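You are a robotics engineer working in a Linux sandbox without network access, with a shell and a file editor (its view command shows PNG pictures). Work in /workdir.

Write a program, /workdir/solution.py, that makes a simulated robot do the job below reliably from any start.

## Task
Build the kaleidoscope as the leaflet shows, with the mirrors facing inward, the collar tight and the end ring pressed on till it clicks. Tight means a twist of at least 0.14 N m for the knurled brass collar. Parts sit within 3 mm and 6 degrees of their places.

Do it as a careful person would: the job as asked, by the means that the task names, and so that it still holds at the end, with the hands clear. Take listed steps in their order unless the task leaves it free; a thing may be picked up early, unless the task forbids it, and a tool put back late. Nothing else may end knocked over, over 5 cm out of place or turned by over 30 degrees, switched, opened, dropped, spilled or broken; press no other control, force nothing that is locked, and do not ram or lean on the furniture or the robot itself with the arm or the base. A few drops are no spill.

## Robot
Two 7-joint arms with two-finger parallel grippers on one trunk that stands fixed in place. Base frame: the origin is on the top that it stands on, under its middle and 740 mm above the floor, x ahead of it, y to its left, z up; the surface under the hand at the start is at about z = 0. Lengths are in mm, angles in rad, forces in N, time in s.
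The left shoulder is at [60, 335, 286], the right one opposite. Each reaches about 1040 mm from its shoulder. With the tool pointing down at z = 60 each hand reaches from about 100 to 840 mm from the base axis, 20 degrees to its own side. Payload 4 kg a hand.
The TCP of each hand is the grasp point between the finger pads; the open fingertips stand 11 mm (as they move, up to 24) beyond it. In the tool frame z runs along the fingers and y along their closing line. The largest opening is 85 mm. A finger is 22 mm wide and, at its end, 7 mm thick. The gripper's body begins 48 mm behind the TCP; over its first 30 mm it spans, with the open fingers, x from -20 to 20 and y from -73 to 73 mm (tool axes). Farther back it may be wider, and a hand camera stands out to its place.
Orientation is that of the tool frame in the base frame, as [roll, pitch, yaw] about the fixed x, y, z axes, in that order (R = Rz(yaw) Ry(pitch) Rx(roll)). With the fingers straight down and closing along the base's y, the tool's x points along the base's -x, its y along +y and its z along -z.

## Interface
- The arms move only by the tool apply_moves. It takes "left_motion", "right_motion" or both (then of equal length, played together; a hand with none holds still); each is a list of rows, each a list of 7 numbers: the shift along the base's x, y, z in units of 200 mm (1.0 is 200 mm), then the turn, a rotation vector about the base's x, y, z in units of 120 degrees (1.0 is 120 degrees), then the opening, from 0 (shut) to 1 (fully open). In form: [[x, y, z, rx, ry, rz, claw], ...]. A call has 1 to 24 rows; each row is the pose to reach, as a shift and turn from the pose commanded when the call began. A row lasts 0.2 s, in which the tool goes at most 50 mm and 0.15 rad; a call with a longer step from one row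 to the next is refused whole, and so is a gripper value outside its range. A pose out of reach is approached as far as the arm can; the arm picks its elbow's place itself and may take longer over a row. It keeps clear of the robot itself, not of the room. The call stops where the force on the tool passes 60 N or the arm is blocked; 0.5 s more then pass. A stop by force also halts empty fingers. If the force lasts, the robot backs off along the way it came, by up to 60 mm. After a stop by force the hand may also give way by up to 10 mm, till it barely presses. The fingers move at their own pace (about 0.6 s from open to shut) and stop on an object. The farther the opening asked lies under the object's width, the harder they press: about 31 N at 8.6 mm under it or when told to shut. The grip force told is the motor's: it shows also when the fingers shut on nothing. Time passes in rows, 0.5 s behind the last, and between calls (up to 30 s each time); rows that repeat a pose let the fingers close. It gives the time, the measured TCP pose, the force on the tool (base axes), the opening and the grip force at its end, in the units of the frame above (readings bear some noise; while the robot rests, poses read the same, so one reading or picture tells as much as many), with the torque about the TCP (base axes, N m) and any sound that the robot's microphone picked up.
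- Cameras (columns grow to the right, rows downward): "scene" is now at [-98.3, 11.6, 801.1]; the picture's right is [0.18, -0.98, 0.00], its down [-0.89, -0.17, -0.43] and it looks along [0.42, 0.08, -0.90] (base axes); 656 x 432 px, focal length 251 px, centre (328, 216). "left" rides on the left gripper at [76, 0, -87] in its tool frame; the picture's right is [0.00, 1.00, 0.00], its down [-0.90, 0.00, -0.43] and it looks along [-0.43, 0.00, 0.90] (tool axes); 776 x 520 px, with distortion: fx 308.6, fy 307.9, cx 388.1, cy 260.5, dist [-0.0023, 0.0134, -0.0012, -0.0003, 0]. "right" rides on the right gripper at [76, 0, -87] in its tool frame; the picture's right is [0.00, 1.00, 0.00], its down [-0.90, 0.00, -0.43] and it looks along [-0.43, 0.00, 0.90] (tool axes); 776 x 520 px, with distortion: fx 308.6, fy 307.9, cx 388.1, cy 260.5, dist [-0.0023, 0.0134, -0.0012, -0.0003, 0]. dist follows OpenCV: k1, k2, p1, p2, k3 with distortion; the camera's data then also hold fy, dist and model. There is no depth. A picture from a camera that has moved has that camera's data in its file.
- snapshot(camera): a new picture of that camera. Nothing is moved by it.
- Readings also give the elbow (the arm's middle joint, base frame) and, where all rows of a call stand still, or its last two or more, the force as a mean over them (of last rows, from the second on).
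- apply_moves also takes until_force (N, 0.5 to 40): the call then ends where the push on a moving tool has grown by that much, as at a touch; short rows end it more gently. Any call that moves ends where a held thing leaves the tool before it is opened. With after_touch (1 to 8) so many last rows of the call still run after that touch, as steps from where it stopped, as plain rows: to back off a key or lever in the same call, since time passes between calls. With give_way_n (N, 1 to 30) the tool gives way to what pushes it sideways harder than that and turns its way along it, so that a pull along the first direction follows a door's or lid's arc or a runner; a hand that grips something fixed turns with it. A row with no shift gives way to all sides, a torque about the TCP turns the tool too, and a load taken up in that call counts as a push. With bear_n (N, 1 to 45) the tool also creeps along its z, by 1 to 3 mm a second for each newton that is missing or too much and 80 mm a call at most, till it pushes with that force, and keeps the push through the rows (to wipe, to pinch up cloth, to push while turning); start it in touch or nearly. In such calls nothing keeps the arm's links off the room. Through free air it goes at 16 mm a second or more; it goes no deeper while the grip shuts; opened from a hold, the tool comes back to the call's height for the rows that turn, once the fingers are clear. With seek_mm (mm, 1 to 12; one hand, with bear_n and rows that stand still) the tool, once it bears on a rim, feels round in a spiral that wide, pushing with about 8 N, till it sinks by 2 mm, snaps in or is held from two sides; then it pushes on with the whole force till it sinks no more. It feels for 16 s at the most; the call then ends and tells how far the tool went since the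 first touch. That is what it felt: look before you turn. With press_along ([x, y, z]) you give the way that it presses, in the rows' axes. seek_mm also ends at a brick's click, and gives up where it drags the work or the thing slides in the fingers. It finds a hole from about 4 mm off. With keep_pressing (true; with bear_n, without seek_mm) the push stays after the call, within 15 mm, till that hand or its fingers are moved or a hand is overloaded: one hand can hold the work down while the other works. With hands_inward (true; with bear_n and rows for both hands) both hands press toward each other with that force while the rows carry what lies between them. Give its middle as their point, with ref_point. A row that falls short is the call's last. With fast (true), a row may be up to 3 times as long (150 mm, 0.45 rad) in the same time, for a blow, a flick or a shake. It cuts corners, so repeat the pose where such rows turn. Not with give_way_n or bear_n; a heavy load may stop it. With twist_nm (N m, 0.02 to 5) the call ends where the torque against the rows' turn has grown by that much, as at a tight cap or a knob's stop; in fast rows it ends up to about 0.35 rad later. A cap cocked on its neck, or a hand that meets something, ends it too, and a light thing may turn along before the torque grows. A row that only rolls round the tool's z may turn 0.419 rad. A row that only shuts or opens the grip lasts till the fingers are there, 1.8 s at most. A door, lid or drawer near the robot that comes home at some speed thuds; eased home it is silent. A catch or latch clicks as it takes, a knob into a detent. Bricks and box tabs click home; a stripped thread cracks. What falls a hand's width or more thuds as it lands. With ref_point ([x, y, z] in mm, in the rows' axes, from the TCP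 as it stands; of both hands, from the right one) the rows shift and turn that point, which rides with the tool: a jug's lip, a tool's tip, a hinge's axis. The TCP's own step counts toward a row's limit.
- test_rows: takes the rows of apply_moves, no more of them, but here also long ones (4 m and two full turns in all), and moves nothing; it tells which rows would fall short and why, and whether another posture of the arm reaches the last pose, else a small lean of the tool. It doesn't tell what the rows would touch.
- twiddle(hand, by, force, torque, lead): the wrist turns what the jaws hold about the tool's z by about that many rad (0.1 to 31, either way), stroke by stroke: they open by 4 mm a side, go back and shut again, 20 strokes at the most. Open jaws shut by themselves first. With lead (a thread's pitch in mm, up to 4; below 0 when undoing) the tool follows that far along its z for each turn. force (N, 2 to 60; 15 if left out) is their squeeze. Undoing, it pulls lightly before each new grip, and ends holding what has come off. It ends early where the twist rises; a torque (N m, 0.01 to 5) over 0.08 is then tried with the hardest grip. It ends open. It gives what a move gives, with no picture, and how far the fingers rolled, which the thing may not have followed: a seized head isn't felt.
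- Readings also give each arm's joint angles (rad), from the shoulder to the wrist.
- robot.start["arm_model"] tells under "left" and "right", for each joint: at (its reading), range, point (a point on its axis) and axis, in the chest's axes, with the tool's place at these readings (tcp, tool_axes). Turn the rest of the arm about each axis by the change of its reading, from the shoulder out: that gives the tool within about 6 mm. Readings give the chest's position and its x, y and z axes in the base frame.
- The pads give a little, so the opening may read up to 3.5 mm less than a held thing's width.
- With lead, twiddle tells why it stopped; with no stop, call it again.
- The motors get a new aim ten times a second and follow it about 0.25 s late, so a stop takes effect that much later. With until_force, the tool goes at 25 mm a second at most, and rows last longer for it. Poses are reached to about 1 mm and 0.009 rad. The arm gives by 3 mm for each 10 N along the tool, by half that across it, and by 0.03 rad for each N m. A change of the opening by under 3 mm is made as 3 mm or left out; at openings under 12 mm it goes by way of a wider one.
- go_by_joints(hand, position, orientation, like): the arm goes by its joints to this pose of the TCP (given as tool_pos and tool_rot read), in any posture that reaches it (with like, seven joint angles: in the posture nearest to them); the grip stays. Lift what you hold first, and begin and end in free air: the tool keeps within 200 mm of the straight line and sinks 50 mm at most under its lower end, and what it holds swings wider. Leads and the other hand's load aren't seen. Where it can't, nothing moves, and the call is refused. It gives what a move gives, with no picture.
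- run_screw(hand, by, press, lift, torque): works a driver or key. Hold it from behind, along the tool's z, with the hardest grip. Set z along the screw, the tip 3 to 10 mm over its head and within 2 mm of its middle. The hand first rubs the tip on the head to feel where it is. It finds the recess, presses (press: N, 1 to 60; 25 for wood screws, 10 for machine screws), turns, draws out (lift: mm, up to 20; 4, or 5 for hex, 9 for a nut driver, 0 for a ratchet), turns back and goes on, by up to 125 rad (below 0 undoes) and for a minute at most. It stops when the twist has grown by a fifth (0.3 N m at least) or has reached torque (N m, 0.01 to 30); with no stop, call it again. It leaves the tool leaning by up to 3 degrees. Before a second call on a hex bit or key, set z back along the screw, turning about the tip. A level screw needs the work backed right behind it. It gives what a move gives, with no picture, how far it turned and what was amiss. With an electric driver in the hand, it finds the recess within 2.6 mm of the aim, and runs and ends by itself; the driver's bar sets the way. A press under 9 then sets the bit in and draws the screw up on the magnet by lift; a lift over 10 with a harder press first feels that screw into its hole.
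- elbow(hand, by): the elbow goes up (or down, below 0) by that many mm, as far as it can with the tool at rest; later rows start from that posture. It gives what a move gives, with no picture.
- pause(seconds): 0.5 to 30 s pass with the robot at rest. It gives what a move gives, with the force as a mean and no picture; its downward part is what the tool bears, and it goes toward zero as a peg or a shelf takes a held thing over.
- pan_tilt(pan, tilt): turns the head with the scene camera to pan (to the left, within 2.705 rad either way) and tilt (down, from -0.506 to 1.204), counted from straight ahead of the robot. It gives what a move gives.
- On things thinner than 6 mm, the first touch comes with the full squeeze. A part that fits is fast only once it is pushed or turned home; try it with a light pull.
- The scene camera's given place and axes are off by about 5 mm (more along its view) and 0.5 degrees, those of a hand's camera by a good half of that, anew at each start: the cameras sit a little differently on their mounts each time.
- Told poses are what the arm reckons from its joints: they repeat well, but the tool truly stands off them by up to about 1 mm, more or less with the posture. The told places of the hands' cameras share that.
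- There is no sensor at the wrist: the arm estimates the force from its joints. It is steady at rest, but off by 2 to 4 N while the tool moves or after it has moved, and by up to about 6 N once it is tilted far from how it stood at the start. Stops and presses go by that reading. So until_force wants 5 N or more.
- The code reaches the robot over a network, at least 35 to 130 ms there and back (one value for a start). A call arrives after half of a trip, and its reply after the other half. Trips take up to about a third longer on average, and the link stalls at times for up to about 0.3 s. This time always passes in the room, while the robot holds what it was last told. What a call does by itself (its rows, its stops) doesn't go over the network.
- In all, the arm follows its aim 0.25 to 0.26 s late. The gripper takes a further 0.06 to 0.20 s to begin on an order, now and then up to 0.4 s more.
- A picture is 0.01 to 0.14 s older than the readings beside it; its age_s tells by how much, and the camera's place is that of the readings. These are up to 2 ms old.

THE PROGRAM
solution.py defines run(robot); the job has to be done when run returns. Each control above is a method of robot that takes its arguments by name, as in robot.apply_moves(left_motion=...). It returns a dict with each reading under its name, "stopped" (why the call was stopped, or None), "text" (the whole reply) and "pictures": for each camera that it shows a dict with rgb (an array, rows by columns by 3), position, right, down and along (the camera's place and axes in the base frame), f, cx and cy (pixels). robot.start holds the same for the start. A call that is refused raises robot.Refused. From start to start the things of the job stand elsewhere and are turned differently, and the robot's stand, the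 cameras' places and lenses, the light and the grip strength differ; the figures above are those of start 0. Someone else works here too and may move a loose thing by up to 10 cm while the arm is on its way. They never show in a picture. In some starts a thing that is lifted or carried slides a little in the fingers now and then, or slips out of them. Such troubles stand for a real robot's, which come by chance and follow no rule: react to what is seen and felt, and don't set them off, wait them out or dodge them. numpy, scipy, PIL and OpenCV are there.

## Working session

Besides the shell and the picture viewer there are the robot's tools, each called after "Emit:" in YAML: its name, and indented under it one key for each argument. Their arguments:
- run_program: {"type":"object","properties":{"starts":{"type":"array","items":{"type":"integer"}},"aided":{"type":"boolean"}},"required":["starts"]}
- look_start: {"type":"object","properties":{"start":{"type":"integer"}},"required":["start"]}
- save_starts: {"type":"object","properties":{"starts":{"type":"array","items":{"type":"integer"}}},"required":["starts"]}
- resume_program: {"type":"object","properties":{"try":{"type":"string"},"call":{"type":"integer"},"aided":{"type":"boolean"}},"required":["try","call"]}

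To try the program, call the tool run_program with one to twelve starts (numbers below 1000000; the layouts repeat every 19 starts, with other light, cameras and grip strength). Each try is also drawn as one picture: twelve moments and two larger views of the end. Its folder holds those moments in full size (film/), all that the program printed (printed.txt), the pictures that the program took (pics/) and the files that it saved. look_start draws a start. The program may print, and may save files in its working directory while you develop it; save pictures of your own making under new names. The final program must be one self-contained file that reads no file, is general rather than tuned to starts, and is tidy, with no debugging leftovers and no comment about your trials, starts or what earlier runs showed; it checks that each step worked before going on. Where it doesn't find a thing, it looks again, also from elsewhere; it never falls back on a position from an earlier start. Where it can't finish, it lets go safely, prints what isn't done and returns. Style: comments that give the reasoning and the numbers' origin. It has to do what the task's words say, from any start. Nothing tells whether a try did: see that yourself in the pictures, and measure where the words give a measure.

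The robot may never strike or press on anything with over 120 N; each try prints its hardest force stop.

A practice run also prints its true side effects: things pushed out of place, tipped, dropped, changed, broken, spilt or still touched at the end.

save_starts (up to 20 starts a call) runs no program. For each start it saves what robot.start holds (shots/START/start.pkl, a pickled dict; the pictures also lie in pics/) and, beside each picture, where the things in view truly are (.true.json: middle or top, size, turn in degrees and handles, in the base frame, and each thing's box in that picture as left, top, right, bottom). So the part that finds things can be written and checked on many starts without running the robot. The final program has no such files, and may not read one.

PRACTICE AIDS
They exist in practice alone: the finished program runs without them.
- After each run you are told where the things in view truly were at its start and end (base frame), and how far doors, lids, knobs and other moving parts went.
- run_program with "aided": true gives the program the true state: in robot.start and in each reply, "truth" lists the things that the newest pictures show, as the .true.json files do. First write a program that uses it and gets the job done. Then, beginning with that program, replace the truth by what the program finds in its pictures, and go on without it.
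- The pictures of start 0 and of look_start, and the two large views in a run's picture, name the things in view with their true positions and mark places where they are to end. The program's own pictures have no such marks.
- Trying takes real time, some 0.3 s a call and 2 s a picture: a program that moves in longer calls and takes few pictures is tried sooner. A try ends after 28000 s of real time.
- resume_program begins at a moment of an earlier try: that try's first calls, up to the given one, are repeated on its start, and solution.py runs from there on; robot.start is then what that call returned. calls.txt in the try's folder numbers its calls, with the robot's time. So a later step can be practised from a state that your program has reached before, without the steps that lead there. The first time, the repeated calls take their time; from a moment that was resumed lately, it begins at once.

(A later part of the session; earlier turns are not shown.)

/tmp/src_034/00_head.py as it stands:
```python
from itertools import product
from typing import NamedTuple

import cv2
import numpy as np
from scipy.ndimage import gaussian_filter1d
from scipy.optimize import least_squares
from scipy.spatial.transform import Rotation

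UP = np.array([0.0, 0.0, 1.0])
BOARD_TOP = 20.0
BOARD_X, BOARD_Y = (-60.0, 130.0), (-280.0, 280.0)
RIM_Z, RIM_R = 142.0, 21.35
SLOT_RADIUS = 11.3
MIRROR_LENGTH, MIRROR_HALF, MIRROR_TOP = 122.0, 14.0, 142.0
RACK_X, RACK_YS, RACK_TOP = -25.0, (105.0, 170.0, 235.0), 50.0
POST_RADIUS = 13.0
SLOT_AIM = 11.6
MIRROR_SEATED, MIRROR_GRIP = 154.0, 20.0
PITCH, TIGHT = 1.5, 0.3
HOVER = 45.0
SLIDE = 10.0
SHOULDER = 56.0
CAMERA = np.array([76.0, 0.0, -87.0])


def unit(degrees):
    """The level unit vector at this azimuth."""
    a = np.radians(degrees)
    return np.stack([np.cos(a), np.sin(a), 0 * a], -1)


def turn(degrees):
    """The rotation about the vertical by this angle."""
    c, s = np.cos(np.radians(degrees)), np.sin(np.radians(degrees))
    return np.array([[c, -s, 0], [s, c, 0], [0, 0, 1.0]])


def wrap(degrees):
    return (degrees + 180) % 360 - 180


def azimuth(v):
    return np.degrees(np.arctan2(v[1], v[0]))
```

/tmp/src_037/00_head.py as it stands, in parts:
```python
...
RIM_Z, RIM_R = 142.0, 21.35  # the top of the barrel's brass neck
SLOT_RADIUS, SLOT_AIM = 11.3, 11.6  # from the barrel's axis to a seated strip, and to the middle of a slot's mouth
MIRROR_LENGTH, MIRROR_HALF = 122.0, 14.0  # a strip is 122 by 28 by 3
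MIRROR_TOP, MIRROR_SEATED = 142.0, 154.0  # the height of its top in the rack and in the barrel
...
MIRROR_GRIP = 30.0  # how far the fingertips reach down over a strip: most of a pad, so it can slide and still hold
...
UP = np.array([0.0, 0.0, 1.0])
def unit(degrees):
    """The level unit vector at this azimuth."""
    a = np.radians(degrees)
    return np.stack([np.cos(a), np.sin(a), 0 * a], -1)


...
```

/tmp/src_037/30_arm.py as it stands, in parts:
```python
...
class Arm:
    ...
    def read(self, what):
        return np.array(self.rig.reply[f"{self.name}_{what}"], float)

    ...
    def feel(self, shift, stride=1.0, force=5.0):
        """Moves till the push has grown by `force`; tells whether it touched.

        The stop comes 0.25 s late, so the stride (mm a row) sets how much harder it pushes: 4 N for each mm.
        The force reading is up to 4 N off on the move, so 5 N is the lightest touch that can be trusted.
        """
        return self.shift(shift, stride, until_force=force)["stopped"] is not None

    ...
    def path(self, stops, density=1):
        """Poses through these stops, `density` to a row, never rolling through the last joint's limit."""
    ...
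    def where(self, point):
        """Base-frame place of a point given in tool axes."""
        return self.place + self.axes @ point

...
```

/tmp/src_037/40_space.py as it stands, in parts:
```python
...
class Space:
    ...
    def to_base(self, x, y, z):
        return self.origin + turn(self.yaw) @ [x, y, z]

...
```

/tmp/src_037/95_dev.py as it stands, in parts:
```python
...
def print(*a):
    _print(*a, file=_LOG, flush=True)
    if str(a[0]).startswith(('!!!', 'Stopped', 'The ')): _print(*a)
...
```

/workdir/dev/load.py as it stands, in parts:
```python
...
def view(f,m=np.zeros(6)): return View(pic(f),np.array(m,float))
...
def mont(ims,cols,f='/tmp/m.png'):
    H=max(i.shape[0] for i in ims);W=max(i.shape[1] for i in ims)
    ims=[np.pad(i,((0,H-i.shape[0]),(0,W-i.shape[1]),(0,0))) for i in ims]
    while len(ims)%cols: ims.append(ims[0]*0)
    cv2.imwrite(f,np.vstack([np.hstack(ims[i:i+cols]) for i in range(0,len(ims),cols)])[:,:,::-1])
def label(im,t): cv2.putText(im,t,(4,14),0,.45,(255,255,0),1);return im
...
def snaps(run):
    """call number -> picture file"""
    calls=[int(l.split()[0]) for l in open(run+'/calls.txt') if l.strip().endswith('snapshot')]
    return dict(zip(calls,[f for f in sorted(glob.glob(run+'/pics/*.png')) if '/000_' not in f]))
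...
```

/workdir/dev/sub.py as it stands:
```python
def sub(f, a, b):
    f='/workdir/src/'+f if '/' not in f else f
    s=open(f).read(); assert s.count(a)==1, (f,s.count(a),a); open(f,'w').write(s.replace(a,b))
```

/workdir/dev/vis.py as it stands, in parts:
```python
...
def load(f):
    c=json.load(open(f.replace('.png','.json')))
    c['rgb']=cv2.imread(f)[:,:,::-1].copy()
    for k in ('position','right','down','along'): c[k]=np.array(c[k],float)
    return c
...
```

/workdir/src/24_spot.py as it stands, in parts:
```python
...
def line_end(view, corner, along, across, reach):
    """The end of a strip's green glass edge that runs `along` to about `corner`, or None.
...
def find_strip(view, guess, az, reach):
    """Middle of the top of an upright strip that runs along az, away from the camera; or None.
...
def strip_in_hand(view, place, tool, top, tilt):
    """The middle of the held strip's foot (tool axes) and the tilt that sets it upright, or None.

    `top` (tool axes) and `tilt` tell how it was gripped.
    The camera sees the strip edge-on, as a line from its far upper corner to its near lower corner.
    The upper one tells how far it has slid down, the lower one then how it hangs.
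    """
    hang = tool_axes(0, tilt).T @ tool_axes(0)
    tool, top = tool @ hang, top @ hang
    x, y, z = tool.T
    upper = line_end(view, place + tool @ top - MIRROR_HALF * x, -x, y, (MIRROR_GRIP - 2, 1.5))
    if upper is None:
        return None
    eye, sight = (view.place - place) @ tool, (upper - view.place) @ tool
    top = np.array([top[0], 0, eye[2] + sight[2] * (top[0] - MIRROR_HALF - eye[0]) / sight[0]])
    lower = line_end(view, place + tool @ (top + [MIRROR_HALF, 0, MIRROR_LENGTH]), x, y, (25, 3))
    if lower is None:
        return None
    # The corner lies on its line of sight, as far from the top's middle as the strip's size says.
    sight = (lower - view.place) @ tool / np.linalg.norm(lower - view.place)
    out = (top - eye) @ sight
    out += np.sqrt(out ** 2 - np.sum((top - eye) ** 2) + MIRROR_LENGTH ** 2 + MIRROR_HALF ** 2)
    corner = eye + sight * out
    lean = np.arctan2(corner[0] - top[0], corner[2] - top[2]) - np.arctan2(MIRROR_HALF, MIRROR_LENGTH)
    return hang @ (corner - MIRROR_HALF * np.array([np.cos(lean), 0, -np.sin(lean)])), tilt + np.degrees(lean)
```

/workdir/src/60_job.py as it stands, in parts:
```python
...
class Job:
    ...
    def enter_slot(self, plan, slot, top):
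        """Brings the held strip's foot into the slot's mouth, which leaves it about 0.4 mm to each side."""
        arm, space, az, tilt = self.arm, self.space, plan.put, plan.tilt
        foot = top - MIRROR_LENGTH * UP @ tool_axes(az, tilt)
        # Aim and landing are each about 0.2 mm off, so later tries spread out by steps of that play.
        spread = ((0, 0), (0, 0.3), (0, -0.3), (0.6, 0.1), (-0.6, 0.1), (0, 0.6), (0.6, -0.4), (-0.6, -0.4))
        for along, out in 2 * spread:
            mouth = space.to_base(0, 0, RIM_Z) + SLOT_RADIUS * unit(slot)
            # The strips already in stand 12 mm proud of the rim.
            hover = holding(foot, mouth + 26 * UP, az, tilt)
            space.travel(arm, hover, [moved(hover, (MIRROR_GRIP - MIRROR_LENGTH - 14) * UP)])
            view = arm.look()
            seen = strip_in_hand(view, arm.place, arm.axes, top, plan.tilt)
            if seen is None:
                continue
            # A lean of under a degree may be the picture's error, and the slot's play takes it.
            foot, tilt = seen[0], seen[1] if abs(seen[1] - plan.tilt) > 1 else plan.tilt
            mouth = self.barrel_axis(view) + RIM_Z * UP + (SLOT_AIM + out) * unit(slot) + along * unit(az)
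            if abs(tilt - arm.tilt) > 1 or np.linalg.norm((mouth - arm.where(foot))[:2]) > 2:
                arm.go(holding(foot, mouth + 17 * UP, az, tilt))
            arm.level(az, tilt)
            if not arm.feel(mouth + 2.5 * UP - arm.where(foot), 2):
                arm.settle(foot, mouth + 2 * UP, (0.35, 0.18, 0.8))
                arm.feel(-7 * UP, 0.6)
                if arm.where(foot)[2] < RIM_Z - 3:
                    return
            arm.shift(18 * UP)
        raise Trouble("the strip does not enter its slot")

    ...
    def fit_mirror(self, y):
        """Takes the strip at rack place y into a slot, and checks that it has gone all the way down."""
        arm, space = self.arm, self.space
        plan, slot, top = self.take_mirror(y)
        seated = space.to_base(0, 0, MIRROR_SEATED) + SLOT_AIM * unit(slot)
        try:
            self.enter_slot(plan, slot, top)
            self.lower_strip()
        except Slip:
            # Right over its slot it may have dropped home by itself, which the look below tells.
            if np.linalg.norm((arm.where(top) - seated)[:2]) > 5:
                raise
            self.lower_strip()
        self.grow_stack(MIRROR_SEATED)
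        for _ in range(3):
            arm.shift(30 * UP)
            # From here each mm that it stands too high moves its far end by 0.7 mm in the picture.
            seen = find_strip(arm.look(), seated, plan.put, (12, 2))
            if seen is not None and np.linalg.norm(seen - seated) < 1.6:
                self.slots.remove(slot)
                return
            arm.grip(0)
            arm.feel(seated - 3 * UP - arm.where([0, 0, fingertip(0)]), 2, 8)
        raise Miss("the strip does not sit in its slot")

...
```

```bash
cd /workdir && python3 - <<'E'
import sys; sys.path.insert(0,'dev')
from sub import sub
sub('src/24_spot.py','''    upper = line_end(view, place + tool @ top - MIRROR_HALF * x, -x, y, (MIRROR_GRIP - 2, 1.5))
    if upper is None:
        return None
    eye, sight = (view.place - place) @ tool, (upper - view.place) @ tool
    top = np.array([top[0], 0, eye[2] + sight[2] * (top[0] - MIRROR_HALF - eye[0]) / sight[0]])
''','''    # A slide down to the fingertips draws that corner in by up to 40 mm; a push from below moves it out by under 8.
    upper = line_end(view, place + tool @ top - (MIRROR_HALF - 16) * x, -x, y, (24, 1.5))
    if upper is None:
        return None
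    eye, sight = (view.place - place) @ tool, (upper - view.place) @ tool
    slide = eye[2] + sight[2] * (top[0] - MIRROR_HALF - eye[0]) / sight[0] - top[2]
    top = np.array([top[0], 0, top[2] + slide * (abs(slide) > 2)])  # up to 2 mm may be the picture's error
''')
E
cat > /tmp/a.py <<'E'
exec(open('/workdir/dev/load.py').read())
import re
R=[]
for run in sorted(glob.glob('runs/03[5678]_start*')):
    V=pickle.load(open(run+'/vision.pkl','rb'));S=snaps(run)
    looks={v['call']:v for v in V if v['kind']=='look'}
    org=[c['args'][0][0] for c in V if c['kind']=='spot' and isinstance(c['args'][0],tuple)] or [c['args'][1][0] for c in V if c['kind']=='spot']
    for c in V:
        if c['kind'] in('strip_in_hand','find_strip'): v=view(S[c['call']],looks[c['call']]['mount'])
        if c['kind']=='strip_in_hand':
            r=strip_in_hand(v,*c['args'])
            if r is None: print('none',run,c['call']);continue
            sl=np.linalg.norm(r[0]-c['args'][2])-122
            if abs(sl)>1: print(run[5:],c['call'],round(sl,1),'lean %.1f'%(r[1]-c['args'][3]),end='; ')
        if c['kind']=='find_strip' and c['args'][2][0]==12:
            r=find_strip(v,*c['args']);g=c['args'][0];u=(g-org[0])*[1,1,0];u/=np.linalg.norm(u)
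            R.append([(r-g)@u,(r-g)@unit(c['args'][1])])
R=np.array(R);print('\n',len(R),R.mean(0),R.std(0),R.min(0),R.max(0))
for d in (-.3,0,.2): print(d,np.sort(np.hypot(R[:,0]-d,R[:,1]))[-8:])
E
python3 /tmp/a.py
```

```text
035_start56 28 17.2 lean 0.0; 036_start73 71 3.1 lean -0.0; 036_start73 75 3.5 lean 0.1; 036_start75 20 13.4 lean -0.0; 036_start85 63 16.4 lean 0.0; 037_start80 61 3.4 lean 0.2; 038_start110 68 3.1 lean -1.0; 038_start110 76 3.0 lean -0.8; 038_start92 20 4.1 lean 0.3; 038_start92 36 13.1 lean -0.2; 
 149 [-0.19 -0.06] [0.32 0.58] [-0.92 -1.21] [0.9  2.74]
-0.3 [1.17 1.2  1.23 1.29 1.43 1.95 2.78 2.78]
0 [1.12 1.18 1.21 1.36 1.45 1.94 2.71 2.84]
0.2 [1.23 1.25 1.32 1.35 1.58 1.97 2.69 2.9 ]
```

```bash
cd /workdir && python3 - <<'E'
import sys; sys.path.insert(0,'dev')
from sub import sub
sub('src/00_head.py','SLOT_RADIUS, SLOT_AIM = 11.3, 11.6','SLOT_RADIUS, SLOT_AIM = 11.3, 11.8')
sub('src/60_job.py','seated = space.to_base(0, 0, MIRROR_SEATED) + SLOT_AIM * unit(slot)','seated = space.to_base(0, 0, MIRROR_SEATED) + SLOT_RADIUS * unit(slot)')
sub('src/60_job.py','if not arm.feel(mouth + 2.5 * UP - arm.where(foot), 2):','if not arm.feel(mouth + 2.5 * UP - arm.where(foot), 2, 7):')
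sub('src/60_job.py','spread = ((0, 0), (0, 0.3), (0, -0.3), (0.6, 0.1), (-0.6, 0.1), (0, 0.6), (0.6, -0.4), (-0.6, -0.4))',
 'spread = ((0, 0), (0, 0.3), (0, -0.3), (0.6, 0), (-0.6, 0), (0, 0.6), (0.6, -0.5), (-0.6, -0.5))')
E
grep -n "find_strip" runs/03[5678]_start*/log.txt | awk -F'[][]' '{split($2,a," "); if (a[1]>1.6||a[1]<-1.6) print}' | grep -v "\[ *[-0-9. ]* *\] *\[" | head; grep -n -A8 "#90 snap" runs/037_start93/log.txt | cut -c1-170; awk '/=== step 9/,0' runs/038_start89/log.txt | cut -c1-170 | sed -n 5,22p; dev/build.sh
```

```text
runs/036_start72/log.txt:110:    find_strip [3.16 0.42 0.  ] 
runs/036_start74/log.txt:103:    find_strip [1.66 0.59 0.  ] 
runs/037_start104/log.txt:118:    find_strip [ 2.44 -0.03  0.  ] 
runs/037_start74/log.txt:111:    find_strip [ 2.68 -0.43  0.  ] 
runs/037_start97/log.txt:111:    find_strip [2.84 0.75 0.  ] 
115:#90 snap left
116-    find_strip [-0.54  0.33  0.  ] 
117-=== step 5 after call 90
118-    plan_part collar cost 12 left tilt 0 pick 255 put 75 
119-#91 L t150 n8 [ 268.6 -130.4   91.3] az-104.9 tl0.2 roll141 q7 -120 sw19  F [0.8, 0.2, -0.7] w 72.5
120-#92 snap left
121-    spot collar [ 270.04 -130.89   20.  ] q0.95 g0.01 board [ 80.85 169.44  20.  ] 
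122-#93 L t153 n10 uf6 [ 270.  -130.7   45.2] az-104.9 tl0.2 roll141 q7 -118 sw18  F [0.2, -1.7, 0.5] w 72.5
123-    settle #95 err [0.17 0.29 0.14] 
    spot end ring [176.82  21.55  20.  ] q0.92 g0.04 board [  70.03 -210.12   20.  ] 
#173 L t354 n9 uf6 [177.5  21.8  47.1] az-164.9 tl0.3 roll84 q7 -106 sw-11  F [-0.4, 1.3, -0.4] w 73.3
    settle #175 err [ 0.34  0.56 -0.14] 
#176 L t358 n1 [176.7  20.9  46.4] az-164.9 tl0.3 roll84 q7 -106 sw-10  F [0.7, 1.8, -1.9] w 56.7
#177 L t359 n3 [176.6  21.   91.8] az-164.9 tl0.3 roll84 q7 -102 sw-11  F [0.6, 1.6, -1.1] w 56.5
#178 L t362 n10 [252.7 180.7 229.9] az-120.2 tl-0.5 roll98 q7 -97 sw0  F [0.3, -0.3, 1.0] w 56.5
#179 L t363 n2 [276.7 219.2 221.4] az-120.1 tl0.3 roll87 q7 -85 sw-0  F [-1.0, 0.1, 0.0] w 56.5
    settle #180 err [-0.19  0.16  0.4 ] 
#181 L t366 n5 uf8 [276.  219.2 209.6] az-120.2 tl0.2 roll87 q7 -86 sw-1  F [-0.1, 1.0, -1.2] w 56.5
#182 L t371 n24 uf8 [275.4 218.5 184.9] az-120.2 tl0.2 roll87 q7 -87 sw-1  F [0.7, 1.2, 1.2] w 56.5 TOUCH
#183 L t372 n1 [275.4 218.5 184.9] az-120.2 tl0.2 roll87 q7 -87 sw-1  F [0.9, 1.1, 0.4] w 67.6
    land_part bottom 158.5 (landing 161.3) 
#184 L t373 n1 [275.9 218.6 212.7] az-120.2 tl0.2 roll87 q7 -86 sw-1  F [0.3, -0.6, 0.0] w 67.6
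#185 L t374 n1 [276.4 219.7 216.8] az-120.2 tl0.2 roll87 q7 -86 sw-1  F [0.0, -1.3, -0.2] w 45.6
    settle #186 err [-0.3  -0.55 -0.35] 
#187 L t377 n11 uf5 [276.5 219.7 206.3] az-120.2 tl0.2 roll87 q7 -86 sw-1  F [0.2, -0.5, 2.7] w 45.6 TOUCH
#188 L t380 n10 [277.1 219.5 205. ] az-120.1 tl-0.0 roll87 q7 -86 sw-1  F [-2.2, 3.8, 23.3] w 44.1 heard: snap
#189 L t382 n3 [276.2 220.3 211.6] az-120.1 tl0.1 roll87 q7 -86 sw-1  F [1.6, -0.6, 0.1] w 45.1 stopped in row 3 (left hand): the held thing left the tool; the commanded 
1665 solution.py
```

```bash
cd /workdir && sed -n 108,126p runs/037_start104/log.txt | cut -c1-190; sed -n 99,110p runs/036_start74/log.txt | cut -c1-190
```

```text
#75 snap left
    strip_in_hand top [-0.31 -0.   -5.75] -> (array([ 40.86,  -0.31, 109.5 ]), np.float64(19.654475315443783)) 
    fit_round [ 189.84 -300.89  142.  ] q0.79 g-0.08 d [-0.29 -0.21] 
#79 L t134 n12 uf5 [ 179.4 -301.9  261.7] az-89.7 tl19.9 roll168 q7 -152 sw15  F [-0.8, 0.3, 1.8] w 2.7
    settle #82 err [ 0.2  -0.03 -0.07] 
#83 L t140 n12 uf5 [ 178.5 -302.2  253.9] az-89.7 tl19.9 roll168 q7 -152 sw15  F [-0.5, -0.6, -0.1] w 2.7
#84 L t144 n15 uf7 [ 178.4 -301.6  181.3] az-89.6 tl20.0 roll168 q7 -148 sw14  F [0.1, 1.0, 0.1] w 2.7
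#85 L t145 n1 [ 178.4 -301.6  181.2] az-89.6 tl19.9 roll168 q7 -148 sw14  F [0.1, 0.4, 0.2] w 14.1
#86 L t146 n1 [ 178.6 -301.9  211.4] az-89.6 tl19.9 roll168 q7 -150 sw15  F [0.5, -0.2, -0.4] w 14.1
#87 snap left
    find_strip [ 2.44 -0.03  0.  ] 
#88 L t147 n1 [ 178.5 -302.2  211.6] az-89.6 tl19.9 roll168 q7 -150 sw15  F [0.7, 0.0, 0.2] w 0.0
#89 L t152 n20 uf8 [ 178.5 -293.4  180.5] az-89.7 tl20.4 roll167 q7 -147 sw14  F [-0.4, -2.0, 1.7] w 0.0 TOUCH
#90 L t152 n1 [ 178.4 -293.3  210. ] az-89.6 tl20.1 roll168 q7 -149 sw14  F [-0.9, -0.6, 0.1] w 0.0
#91 snap left
    find_strip [-0.25  0.11  0.  ] 
=== step 5 after call 91
    plan_part collar cost 12 left tilt 0 pick 255 put 75 [0.6s]
#92 L t155 n6 [ 268.9 -130.1   90.8] az-104.4 tl-0.1 roll141 q7 -125 sw14  F [-1.7, -0.8, 0.7] w 72.0
#80 L t130 n15 uf7 [ 178.2 -301.7  181.2] az-90.1 tl19.9 roll167 q7 -147 sw16  F [-0.5, -1.4, 0.4] w 2.9
#81 L t131 n1 [ 178.2 -301.8  181.6] az-90.1 tl19.9 roll167 q7 -147 sw16  F [-0.7, -1.4, 0.7] w 14.0
#82 L t132 n1 [ 177.7 -301.9  211.3] az-90.0 tl19.8 roll167 q7 -149 sw17  F [0.3, 0.1, 0.1] w 14.0
#83 snap left
    find_strip [1.66 0.59 0.  ] 
#84 L t133 n1 [ 177.7 -302.   211.4] az-90.0 tl19.9 roll167 q7 -149 sw17  F [0.3, 0.4, 0.2] w 0.0
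#85 L t138 n20 uf8 [ 179.2 -293.   179.7] az-90.0 tl20.3 roll167 q7 -145 sw15  F [0.5, -0.7, 7.8] w 0.0
#86 L t138 n1 [ 178.9 -291.5  203.7] az-90.1 tl19.8 roll167 q7 -147 sw16  F [-0.4, -1.4, -0.2] w 0.0
#87 snap left
    find_strip [-0.32  0.42  0.  ] 
=== step 5 after call 87
    plan_part collar cost 12 left tilt 0 pick 255 put 75 
```

Emit:
run_program:
  starts: [87,98,99,100,101,102,103,105,106,116,123,128]

```text
start 87: the program ran to its end; ended at 387 s after 195 calls; force stops 0; side effects: none; picture: runs/039_start87/film.png
truly, at the start (base frame, mm): mirror strip middle [424.0, 474.0, 81.0], turned -135.0 degrees; mirror strip middle [378.0, 428.0, 81.0], turned -135.0 degrees; mirror strip middle [332.0, 382.0, 81.0], turned -135.0 degrees; clear round pane middle [180.0, 223.0, 40.0], turned -45.0 degrees; glass chip dish middle [113.0, 156.0, 28.0], turned -45.0 degrees; frosted round pane middle [244.0, 159.0, 40.0], turned -45.0 degrees; knurled brass collar middle [453.0, 354.0, 35.0], turned -45.0 degrees; red end ring middle [177.0, 92.0, 32.0], turned -45.0 degrees; kaleidoscope leaflet middle [433.0, 39.0, 133.0], turned -133.0 degrees; kaleidoscope barrel middle [276.0, 290.0, 81.0], turned -135.0 degrees; checked cloth middle [720.0, 589.0, 21.0], its own corners [[818.0, 524.0, 1.0], [692.0, 509.0, 1.0], [681.0, 610.0, 31.0], [802.0, 693.0, 1.0]], 27% lying open
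truly, at the end (base frame, mm): mirror strip middle [273.0, 279.0, 93.0], turned 165.0 degrees; glass chip dish middle [276.0, 291.0, 169.0], turned 63.0 degrees; frosted round pane middle [276.0, 291.0, 177.0], turned 1.0 degrees; knurled brass collar middle [276.0, 290.0, 150.0], turned -53.0 degrees; red end ring middle [276.0, 290.0, 172.0], turned 16.0 degrees; kaleidoscope barrel middle [276.0, 290.0, 81.0], turned -134.0 degrees; kaleidoscope work board middle [301.0, 265.0, 24.0], turned -135.0 degrees; kaleidoscope leaflet middle [433.0, 39.0, 133.0], turned -133.0 degrees
The kaleidoscope is built.

start 98: the program ran to its end; ended at 398 s after 202 calls; force stops 0; side effects: none; picture: runs/039_start98/film.png
truly, at the start (base frame, mm): mirror strip middle [424.0, 403.0, 81.0], turned -135.0 degrees; mirror strip middle [378.0, 357.0, 81.0], turned -135.0 degrees; mirror strip middle [332.0, 311.0, 81.0], turned -135.0 degrees; clear round pane middle [180.0, 152.0, 40.0], turned -45.0 degrees; glass chip dish middle [113.0, 85.0, 28.0], turned -45.0 degrees; frosted round pane middle [244.0, 88.0, 40.0], turned -45.0 degrees; knurled brass collar middle [453.0, 283.0, 35.0], turned -45.0 degrees; red end ring middle [177.0, 21.0, 32.0], turned -45.0 degrees; kaleidoscope leaflet middle [503.0, 54.0, 133.0], turned -130.0 degrees; checked cloth middle [720.0, 518.0, 21.0], its own corners [[818.0, 454.0, 1.0], [692.0, 438.0, 1.0], [681.0, 539.0, 31.0], [802.0, 622.0, 1.0]], 27% lying open; kaleidoscope barrel middle [276.0, 219.0, 81.0], turned -135.0 degrees
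truly, at the end (base frame, mm): glass chip dish middle [276.0, 219.0, 169.0], turned 15.0 degrees; frosted round pane middle [275.0, 220.0, 177.0], turned -18.0 degrees; knurled brass collar middle [276.0, 219.0, 150.0], turned -73.0 degrees; red end ring middle [159.0, 24.0, 32.0], turned -36.0 degrees; kaleidoscope barrel middle [276.0, 219.0, 81.0], turned -134.0 degrees; kaleidoscope leaflet middle [503.0, 54.0, 133.0], turned -130.0 degrees; kaleidoscope work board middle [300.0, 195.0, 24.0], turned -135.0 degrees; checked cloth middle [720.0, 518.0, 21.0], its own corners [[818.0, 454.0, 1.0], [692.0, 438.0, 1.0], [681.0, 539.0, 31.0], [802.0, 622.0, 1.0]], 27% lying open
!!! MISS #177 it slipped out of the fingers
Stopped at end ring: it is nowhere in sight. Not done: end ring.

start 99: the program ran to its end; ended at 371 s after 184 calls; force stops 0; side effects: none; picture: runs/039_start99/film.png
truly, at the start (base frame, mm): mirror strip middle [424.0, 403.0, 81.0], turned -135.0 degrees; mirror strip middle [378.0, 357.0, 81.0], turned -135.0 degrees; mirror strip middle [332.0, 311.0, 81.0], turned -135.0 degrees; clear round pane middle [180.0, 152.0, 40.0], turned -45.0 degrees; glass chip dish middle [113.0, 85.0, 28.0], turned -45.0 degrees; frosted round pane middle [244.0, 88.0, 40.0], turned -45.0 degrees; knurled brass collar middle [453.0, 283.0, 35.0], turned -45.0 degrees; red end ring middle [177.0, 21.0, 32.0], turned -45.0 degrees; kaleidoscope leaflet middle [546.0, 98.0, 133.0], turned -130.0 degrees; kaleidoscope barrel middle [276.0, 219.0, 81.0], turned -135.0 degrees
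truly, at the end (base frame, mm): clear round pane middle [276.0, 220.0, 159.0], turned 3.0 degrees; glass chip dish middle [276.0, 219.0, 169.0], turned 4.0 degrees; frosted round pane middle [275.0, 219.0, 177.0], turned -17.0 degrees; knurled brass collar middle [276.0, 219.0, 150.0], turned -60.0 degrees; red end ring middle [276.0, 219.0, 172.0], turned 2.0 degrees; kaleidoscope barrel middle [276.0, 219.0, 81.0], turned -136.0 degrees; kaleidoscope work board middle [301.0, 194.0, 24.0], turned -135.0 degrees; kaleidoscope leaflet middle [546.0, 98.0, 133.0], turned -130.0 degrees
!!! MISS #35 it slipped out of the fingers
The kaleidoscope is built.

start 100: the program ran to its end; ended at 381 s after 190 calls; force stops 0; side effects: none; picture: runs/039_start100/film.png
truly, at the start (base frame, mm): mirror strip middle [424.0, 474.0, 81.0], turned -135.0 degrees; mirror strip middle [378.0, 428.0, 81.0], turned -135.0 degrees; mirror strip middle [332.0, 382.0, 81.0], turned -135.0 degrees; clear round pane middle [180.0, 223.0, 40.0], turned -45.0 degrees; glass chip dish middle [113.0, 156.0, 28.0], turned -45.0 degrees; frosted round pane middle [244.0, 159.0, 40.0], turned -45.0 degrees; knurled brass collar middle [453.0, 354.0, 35.0], turned -45.0 degrees; red end ring middle [177.0, 92.0, 32.0], turned -45.0 degrees; kaleidoscope leaflet middle [440.0, 55.0, 133.0], turned -144.0 degrees; kaleidoscope barrel middle [276.0, 290.0, 81.0], turned -135.0 degrees; kaleidoscope work board middle [301.0, 265.0, 24.0], turned -135.0 degrees; checked cloth middle [720.0, 589.0, 21.0], its own corners [[818.0, 524.0, 1.0], [692.0, 509.0, 1.0], [681.0, 610.0, 31.0], [802.0, 693.0, 1.0]], 27% lying open
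truly, at the end (base frame, mm): clear round pane middle [276.0, 290.0, 159.0], turned 88.0 degrees; glass chip dish middle [276.0, 290.0, 169.0], turned 60.0 degrees; frosted round pane middle [276.0, 289.0, 177.0], turned 1.0 degrees; knurled brass collar middle [276.0, 290.0, 150.0], turned -58.0 degrees; red end ring middle [276.0, 290.0, 172.0], turned 15.0 degrees; kaleidoscope barrel middle [276.0, 290.0, 81.0], turned -134.0 degrees; kaleidoscope work board middle [301.0, 265.0, 24.0], turned -135.0 degrees; kaleidoscope leaflet middle [440.0, 55.0, 133.0], turned -144.0 degrees
The kaleidoscope is built.

start 101: the program ran to its end; ended at 399 s after 206 calls; force stops 0; side effects: none; picture: runs/039_start101/film.png
truly, at the start (base frame, mm): mirror strip middle [424.0, 474.0, 81.0], turned -135.0 degrees; mirror strip middle [378.0, 428.0, 81.0], turned -135.0 degrees; mirror strip middle [332.0, 382.0, 81.0], turned -135.0 degrees; clear round pane middle [180.0, 223.0, 40.0], turned -45.0 degrees; glass chip dish middle [113.0, 156.0, 28.0], turned -45.0 degrees; frosted round pane middle [244.0, 159.0, 40.0], turned -45.0 degrees; knurled brass collar middle [453.0, 354.0, 35.0], turned -45.0 degrees; red end ring middle [177.0, 92.0, 32.0], turned -45.0 degrees; kaleidoscope barrel middle [276.0, 290.0, 81.0], turned -135.0 degrees; kaleidoscope leaflet middle [462.0, 68.0, 133.0], turned -130.0 degrees; kaleidoscope work board middle [301.0, 265.0, 24.0], turned -135.0 degrees
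truly, at the end (base frame, mm): clear round pane middle [276.0, 290.0, 159.0], turned 89.0 degrees; glass chip dish middle [276.0, 290.0, 169.0], turned 60.0 degrees; frosted round pane middle [276.0, 291.0, 177.0], turned 1.0 degrees; knurled brass collar middle [276.0, 290.0, 150.0], turned -59.0 degrees; red end ring middle [276.0, 290.0, 172.0], turned 15.0 degrees; kaleidoscope barrel middle [276.0, 290.0, 81.0], turned -134.0 degrees; kaleidoscope work board middle [301.0, 265.0, 24.0], turned -135.0 degrees; kaleidoscope leaflet middle [462.0, 68.0, 133.0], turned -130.0 degrees
The kaleidoscope is built.

start 102: the program ran to its end; ended at 389 s after 194 calls; force stops 0; side effects: none; picture: runs/039_start102/film.png
truly, at the start (base frame, mm): mirror strip middle [424.0, 403.0, 81.0], turned -135.0 degrees; mirror strip middle [378.0, 357.0, 81.0], turned -135.0 degrees; mirror strip middle [332.0, 311.0, 81.0], turned -135.0 degrees; clear round pane middle [180.0, 152.0, 40.0], turned -45.0 degrees; glass chip dish middle [113.0, 85.0, 28.0], turned -45.0 degrees; frosted round pane middle [244.0, 88.0, 40.0], turned -45.0 degrees; knurled brass collar middle [453.0, 283.0, 35.0], turned -45.0 degrees; red end ring middle [177.0, 21.0, 32.0], turned -45.0 degrees; kaleidoscope leaflet middle [470.0, 24.0, 133.0], turned -141.0 degrees; kaleidoscope barrel middle [276.0, 219.0, 81.0], turned -135.0 degrees
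truly, at the end (base frame, mm): clear round pane middle [276.0, 219.0, 159.0], turned 28.0 degrees; glass chip dish middle [276.0, 218.0, 169.0], turned 15.0 degrees; frosted round pane middle [276.0, 218.0, 177.0], turned -19.0 degrees; knurled brass collar middle [276.0, 219.0, 150.0], turned -74.0 degrees; red end ring middle [276.0, 219.0, 172.0], turned 1.0 degrees; kaleidoscope barrel middle [276.0, 219.0, 81.0], turned -135.0 degrees; kaleidoscope work board middle [301.0, 194.0, 24.0], turned -135.0 degrees; kaleidoscope leaflet middle [470.0, 24.0, 133.0], turned -141.0 degrees
The kaleidoscope is built.

start 103: the program ran to its end; ended at 401 s after 196 calls; force stops 0; side effects: none; picture: runs/039_start103/film.png
truly, at the start (base frame, mm): mirror strip middle [424.0, 474.0, 81.0], turned -135.0 degrees; mirror strip middle [378.0, 428.0, 81.0], turned -135.0 degrees; mirror strip middle [332.0, 382.0, 81.0], turned -135.0 degrees; clear round pane middle [180.0, 223.0, 40.0], turned -45.0 degrees; glass chip dish middle [113.0, 156.0, 28.0], turned -45.0 degrees; frosted round pane middle [244.0, 159.0, 40.0], turned -45.0 degrees; knurled brass collar middle [453.0, 354.0, 35.0], turned -45.0 degrees; red end ring middle [177.0, 92.0, 32.0], turned -45.0 degrees; kaleidoscope leaflet middle [393.0, 52.0, 133.0], turned -134.0 degrees; kaleidoscope barrel middle [276.0, 290.0, 81.0], turned -135.0 degrees
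truly, at the end (base frame, mm): mirror strip middle [273.0, 279.0, 93.0], turned 166.0 degrees; clear round pane middle [276.0, 290.0, 159.0], turned 87.0 degrees; glass chip dish middle [276.0, 290.0, 169.0], turned 60.0 degrees; frosted round pane middle [275.0, 291.0, 177.0], turned 2.0 degrees; knurled brass collar middle [276.0, 290.0, 150.0], turned -59.0 degrees; red end ring middle [276.0, 290.0, 172.0], turned 4.0 degrees; kaleidoscope barrel middle [276.0, 290.0, 81.0], turned -134.0 degrees; kaleidoscope work board middle [300.0, 265.0, 24.0], turned -135.0 degrees; kaleidoscope leaflet middle [393.0, 52.0, 133.0], turned -134.0 degrees
The kaleidoscope is built.

start 105: the program ran to its end; ended at 378 s after 189 calls; force stops 0; side effects: none; picture: runs/039_start105/film.png
truly, at the start (base frame, mm): mirror strip middle [424.0, 403.0, 81.0], turned -135.0 degrees; mirror strip middle [378.0, 357.0, 81.0], turned -135.0 degrees; mirror strip middle [332.0, 311.0, 81.0], turned -135.0 degrees; clear round pane middle [180.0, 152.0, 40.0], turned -45.0 degrees; glass chip dish middle [113.0, 85.0, 28.0], turned -45.0 degrees; frosted round pane middle [244.0, 88.0, 40.0], turned -45.0 degrees; knurled brass collar middle [453.0, 283.0, 35.0], turned -45.0 degrees; red end ring middle [177.0, 21.0, 32.0], turned -45.0 degrees; kaleidoscope leaflet middle [537.0, 74.0, 133.0], turned -128.0 degrees
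truly, at the end (base frame, mm): mirror strip middle [273.0, 208.0, 93.0], turned 166.0 degrees; glass chip dish middle [276.0, 220.0, 169.0], turned 22.0 degrees; frosted round pane middle [276.0, 220.0, 177.0], turned -18.0 degrees; knurled brass collar middle [276.0, 219.0, 150.0], turned -72.0 degrees; red end ring middle [276.0, 219.0, 172.0], turned 0.0 degrees; kaleidoscope barrel middle [276.0, 219.0, 81.0], turned -134.0 degrees; kaleidoscope work board middle [300.0, 195.0, 24.0], turned -135.0 degrees; kaleidoscope leaflet middle [537.0, 74.0, 133.0], turned -128.0 degrees
The kaleidoscope is built.

start 106: the program ran to its end; ended at 420 s after 202 calls; force stops 0; side effects: none; picture: runs/039_start106/film.png
truly, at the start (base frame, mm): mirror strip middle [424.0, 474.0, 81.0], turned -135.0 degrees; mirror strip middle [378.0, 428.0, 81.0], turned -135.0 degrees; mirror strip middle [332.0, 382.0, 81.0], turned -135.0 degrees; clear round pane middle [180.0, 223.0, 40.0], turned -45.0 degrees; glass chip dish middle [113.0, 156.0, 28.0], turned -45.0 degrees; frosted round pane middle [244.0, 159.0, 40.0], turned -45.0 degrees; knurled brass collar middle [452.0, 354.0, 35.0], turned -45.0 degrees; red end ring middle [177.0, 92.0, 32.0], turned -45.0 degrees; kaleidoscope leaflet middle [433.0, 39.0, 133.0], turned -133.0 degrees; kaleidoscope barrel middle [276.0, 290.0, 81.0], turned -135.0 degrees; kaleidoscope work board middle [300.0, 265.0, 24.0], turned -135.0 degrees
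truly, at the end (base frame, mm): glass chip dish middle [276.0, 290.0, 169.0], turned 65.0 degrees; frosted round pane middle [275.0, 290.0, 177.0], turned 2.0 degrees; knurled brass collar middle [276.0, 290.0, 150.0], turned -58.0 degrees; red end ring middle [276.0, 290.0, 172.0], turned 16.0 degrees; kaleidoscope leaflet middle [433.0, 39.0, 133.0], turned -133.0 degrees; kaleidoscope barrel middle [276.0, 290.0, 81.0], turned -135.0 degrees; kaleidoscope work board middle [301.0, 265.0, 24.0], turned -135.0 degrees
The kaleidoscope is built.

start 116: the program ran to its end; ended at 471 s after 212 calls; force stops 0; side effects: none; picture: runs/039_start116/film.png
truly, at the start (base frame, mm): mirror strip middle [165.0, -65.0, 81.0], turned -90.0 degrees; mirror strip middle [165.0, -130.0, 81.0], turned -90.0 degrees; mirror strip middle [165.0, -195.0, 81.0], turned -90.0 degrees; clear round pane middle [170.0, -415.0, 40.0], turned 0.0 degrees; glass chip dish middle [170.0, -510.0, 28.0], turned 0.0 degrees; frosted round pane middle [260.0, -415.0, 40.0], turned 0.0 degrees; knurled brass collar middle [270.0, -130.0, 35.0], turned 0.0 degrees; red end ring middle [260.0, -510.0, 32.0], turned 0.0 degrees; kaleidoscope leaflet middle [483.0, -409.0, 133.0], turned -94.0 degrees; kaleidoscope barrel middle [190.0, -300.0, 81.0], turned -90.0 degrees; kaleidoscope work board middle [225.0, -300.0, 24.0], turned -90.0 degrees
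truly, at the end (base frame, mm): mirror strip middle [179.0, -300.0, 93.0], turned 90.0 degrees; mirror strip middle [196.0, -310.0, 93.0], turned -150.0 degrees; mirror strip middle [196.0, -290.0, 93.0], turned -29.0 degrees; clear round pane middle [191.0, -300.0, 159.0], turned 43.0 degrees; glass chip dish middle [191.0, -300.0, 169.0], turned 45.0 degrees; frosted round pane middle [191.0, -300.0, 177.0], turned -48.0 degrees; knurled brass collar middle [190.0, -300.0, 150.0], turned -179.0 degrees; red end ring middle [190.0, -300.0, 172.0], turned 44.0 degrees; kaleidoscope barrel middle [190.0, -300.0, 81.0], turned -90.0 degrees; kaleidoscope work board middle [225.0, -300.0, 24.0], turned -90.0 degrees; checked cloth middle [293.0, 225.0, 21.0], its own corners [[407.0, 249.0, 1.0], [330.0, 149.0, 1.0], [250.0, 213.0, 31.0], [277.0, 357.0, 1.0]], 27% lying open; kaleidoscope leaflet middle [483.0, -409.0, 133.0], turned -94.0 degrees
The kaleidoscope is built.

start 123: the program ran to its end; ended at 492 s after 242 calls; force stops 0; side effects: none; picture: runs/039_start123/film.png
truly, at the start (base frame, mm): mirror strip middle [165.0, -65.0, 81.0], turned -90.0 degrees; mirror strip middle [165.0, -130.0, 81.0], turned -90.0 degrees; mirror strip middle [165.0, -195.0, 81.0], turned -90.0 degrees; clear round pane middle [170.0, -415.0, 40.0], turned 0.0 degrees; glass chip dish middle [170.0, -510.0, 28.0], turned 0.0 degrees; frosted round pane middle [260.0, -415.0, 40.0], turned 0.0 degrees; knurled brass collar middle [270.0, -130.0, 35.0], turned 0.0 degrees; red end ring middle [260.0, -510.0, 32.0], turned 0.0 degrees; kaleidoscope leaflet middle [469.0, -410.0, 133.0], turned -91.0 degrees; kaleidoscope barrel middle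 [190.0, -300.0, 81.0], turned -90.0 degrees; kaleidoscope work board middle [225.0, -300.0, 24.0], turned -90.0 degrees; checked cloth middle [293.0, 225.0, 21.0], its own corners [[407.0, 249.0, 1.0], [330.0, 149.0, 1.0], [250.0, 213.0, 31.0], [277.0, 357.0, 1.0]], 27% lying open
truly, at the end (base frame, mm): mirror strip middle [179.0, -300.0, 93.0], turned 90.0 degrees; mirror strip middle [195.0, -310.0, 93.0], turned -149.0 degrees; mirror strip middle [195.0, -290.0, 93.0], turned -30.0 degrees; clear round pane middle [190.0, -299.0, 159.0], turned 42.0 degrees; glass chip dish middle [190.0, -299.0, 169.0], turned 15.0 degrees; frosted round pane middle [189.0, -300.0, 177.0], turned -47.0 degrees; knurled brass collar middle [190.0, -300.0, 150.0], turned -180.0 degrees; red end ring middle [190.0, -300.0, 172.0], turned 62.0 degrees; kaleidoscope barrel middle [190.0, -300.0, 81.0], turned -90.0 degrees; kaleidoscope work board middle [225.0, -300.0, 24.0], turned -90.0 degrees; checked cloth middle [293.0, 225.0, 21.0], its own corners [[407.0, 249.0, 1.0], [330.0, 149.0, 1.0], [250.0, 213.0, 31.0], [277.0, 357.0, 1.0]], 27% lying open; kaleidoscope leaflet middle [469.0, -410.0, 133.0], turned -91.0 degrees
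The kaleidoscope is built.

start 128: the program ran to its end; ended at 528 s after 277 calls; force stops 0; side effects: none; picture: runs/039_start128/film.png
truly, at the start (base frame, mm): mirror strip middle [165.0, -65.0, 81.0], turned -90.0 degrees; mirror strip middle [165.0, -130.0, 81.0], turned -90.0 degrees; mirror strip middle [165.0, -195.0, 81.0], turned -90.0 degrees; frosted round pane middle [260.0, -415.0, 40.0], turned 0.0 degrees; knurled brass collar middle [270.0, -130.0, 35.0], turned 0.0 degrees; red end ring middle [260.0, -510.0, 32.0], turned 0.0 degrees; kaleidoscope leaflet middle [475.0, -394.0, 133.0], turned -80.0 degrees; kaleidoscope barrel middle [190.0, -300.0, 81.0], turned -90.0 degrees; kaleidoscope work board middle [225.0, -300.0, 24.0], turned -90.0 degrees; checked cloth middle [293.0, 225.0, 21.0], its own corners [[407.0, 249.0, 1.0], [330.0, 149.0, 1.0], [250.0, 213.0, 31.0], [277.0, 357.0, 1.0]], 27% lying open
truly, at the end (base frame, mm): mirror strip middle [179.0, -301.0, 93.0], turned 90.0 degrees; mirror strip middle [196.0, -310.0, 93.0], turned -150.0 degrees; mirror strip middle [196.0, -291.0, 93.0], turned -30.0 degrees; clear round pane middle [191.0, -300.0, 159.0], turned 12.0 degrees; glass chip dish middle [190.0, -300.0, 169.0], turned -32.0 degrees; frosted round pane middle [191.0, -301.0, 177.0], turned 123.0 degrees; knurled brass collar middle [190.0, -300.0, 150.0], turned 177.0 degrees; red end ring middle [190.0, -300.0, 172.0], turned 75.0 degrees; kaleidoscope barrel middle [190.0, -300.0, 81.0], turned -90.0 degrees; kaleidoscope work board middle [225.0, -300.0, 24.0], turned -90.0 degrees; kaleidoscope leaflet middle [475.0, -394.0, 133.0], turned -80.0 degrees; checked cloth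 middle [293.0, 225.0, 21.0], its own corners [[407.0, 249.0, 1.0], [330.0, 149.0, 1.0], [250.0, 213.0, 31.0], [277.0, 357.0, 1.0]], 27% lying open
!!! MISS #130 it slipped out of the fingers
The kaleidoscope is built.
```

```bash
cd /workdir && python3 dev/summ.py 039 | cut -c1-330; awk '/=== step 9/,0' runs/039_start98/log.txt | cut -c1-190 | head -16
cat > /tmp/a.py <<'E'
exec(open('/workdir/dev/load.py').read())
s=snaps('/workdir/runs/039_start98')
cs=[c for c in s if c>170][:4]
mont([label(np.ascontiguousarray((np.clip(cv2.imread(s[c])[:,:,::-1]/255,0,1)**.7*255).astype(np.uint8)),str(c)) for c in cs],2)
E
python3 /tmp/a.py
```

```text
039_start100 tries [1, 1, 1] sw 20 | 
039_start101 tries [1, 1, 1] sw 20 | 
039_start102 tries [1, 1, 1] sw 27 | 
039_start103 tries [1, 1, 1] sw 27 | 
039_start105 tries [1, 1, 1] sw 11 | 
039_start106 tries [1, 1, 1] sw 29 | 
039_start116 tries [1, 1, 1] sw 40 | 
039_start123 tries [1, 1, 5] sw 35 | 
039_start128 tries [1, 1, 5] sw 25 | s5 #130 it slipped out of the fing
039_start87 tries [1, 1, 1] sw 19 | 
039_start98 tries [1, 1, 1] sw 15 | s3 slid 5 ; s9 #177 it slipped out of the fing ; end ring NONE ; end ring NONE ; end ring NONE ; end ring NONE ; end ring NONE ; end ring NONE ; end ring NONE ; end ring NONE ; end ring NONE ; end ring NONE ; end ring NONE ; Stopped at end ring: it is nowhere in sight. Not done: end ring.
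039_start99 tries [1, 1, 1] sw 23 | s3 #35 it slipped out of the finge ; s9 landed -5.2
=== step 9 after call 170
    plan_part end ring cost 5 left tilt 0 pick 555 put 600 
#171 L t354 n6 [177.9  22.1  91. ] az-165.2 tl-0.0 roll84 q7 -103 sw-12  F [-1.4, -0.2, -0.4] w 73.1
#172 snap left
    spot end ring [176.97  21.84  20.  ] q0.87 g-0.01 board [  69.65 -210.28   20.  ] 
#173 L t357 n9 uf6 [177.4  21.7  46.9] az-165.1 tl0.1 roll84 q7 -107 sw-11  F [-0.4, -2.1, -1.8] w 73.1
    settle #173 err [-0.36  0.21  0.36] 
#174 L t359 n1 [177.3  21.6  47.8] az-165.1 tl0.1 roll84 q7 -107 sw-10  F [-0.9, -1.4, 2.8] w 56.8
#175 L t360 n3 [177.1  21.4  92.5] az-165.1 tl-0.0 roll84 q7 -102 sw-11  F [-0.7, -0.6, -1.5] w 56.8
#176 L t362 n11 [223.4 118.2 231.7] az-137.6 tl0.0 roll95 q7 -95 sw-1  F [-0.7, -1.5, -0.2] w 0.0 heard: thud stopped in row 9 (left hand): the held thing left the tool; the commanded pose i
#177 L t364 n1 [223.3 118.1 231.6] az-137.7 tl-0.0 roll95 q7 -95 sw-1  F [-0.8, -1.6, -0.5] w 66.7
!!! MISS #177 it slipped out of the fingers
#178 L t364 n1 [223.3 118.1 231.7] az-137.7 tl-0.0 roll95 q7 -95 sw-1  F [-0.7, -1.6, -0.4] w 66.7
    plan_part end ring cost 8 left tilt 0 pick 480 put 615 
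#179 L t369 n18 [222.4 118.4  92.1] az-239.7 tl0.2 roll-7 q7 -6 sw-8  F [-2.1, -2.0, 0.0] w 72.9
#180 snap left
```

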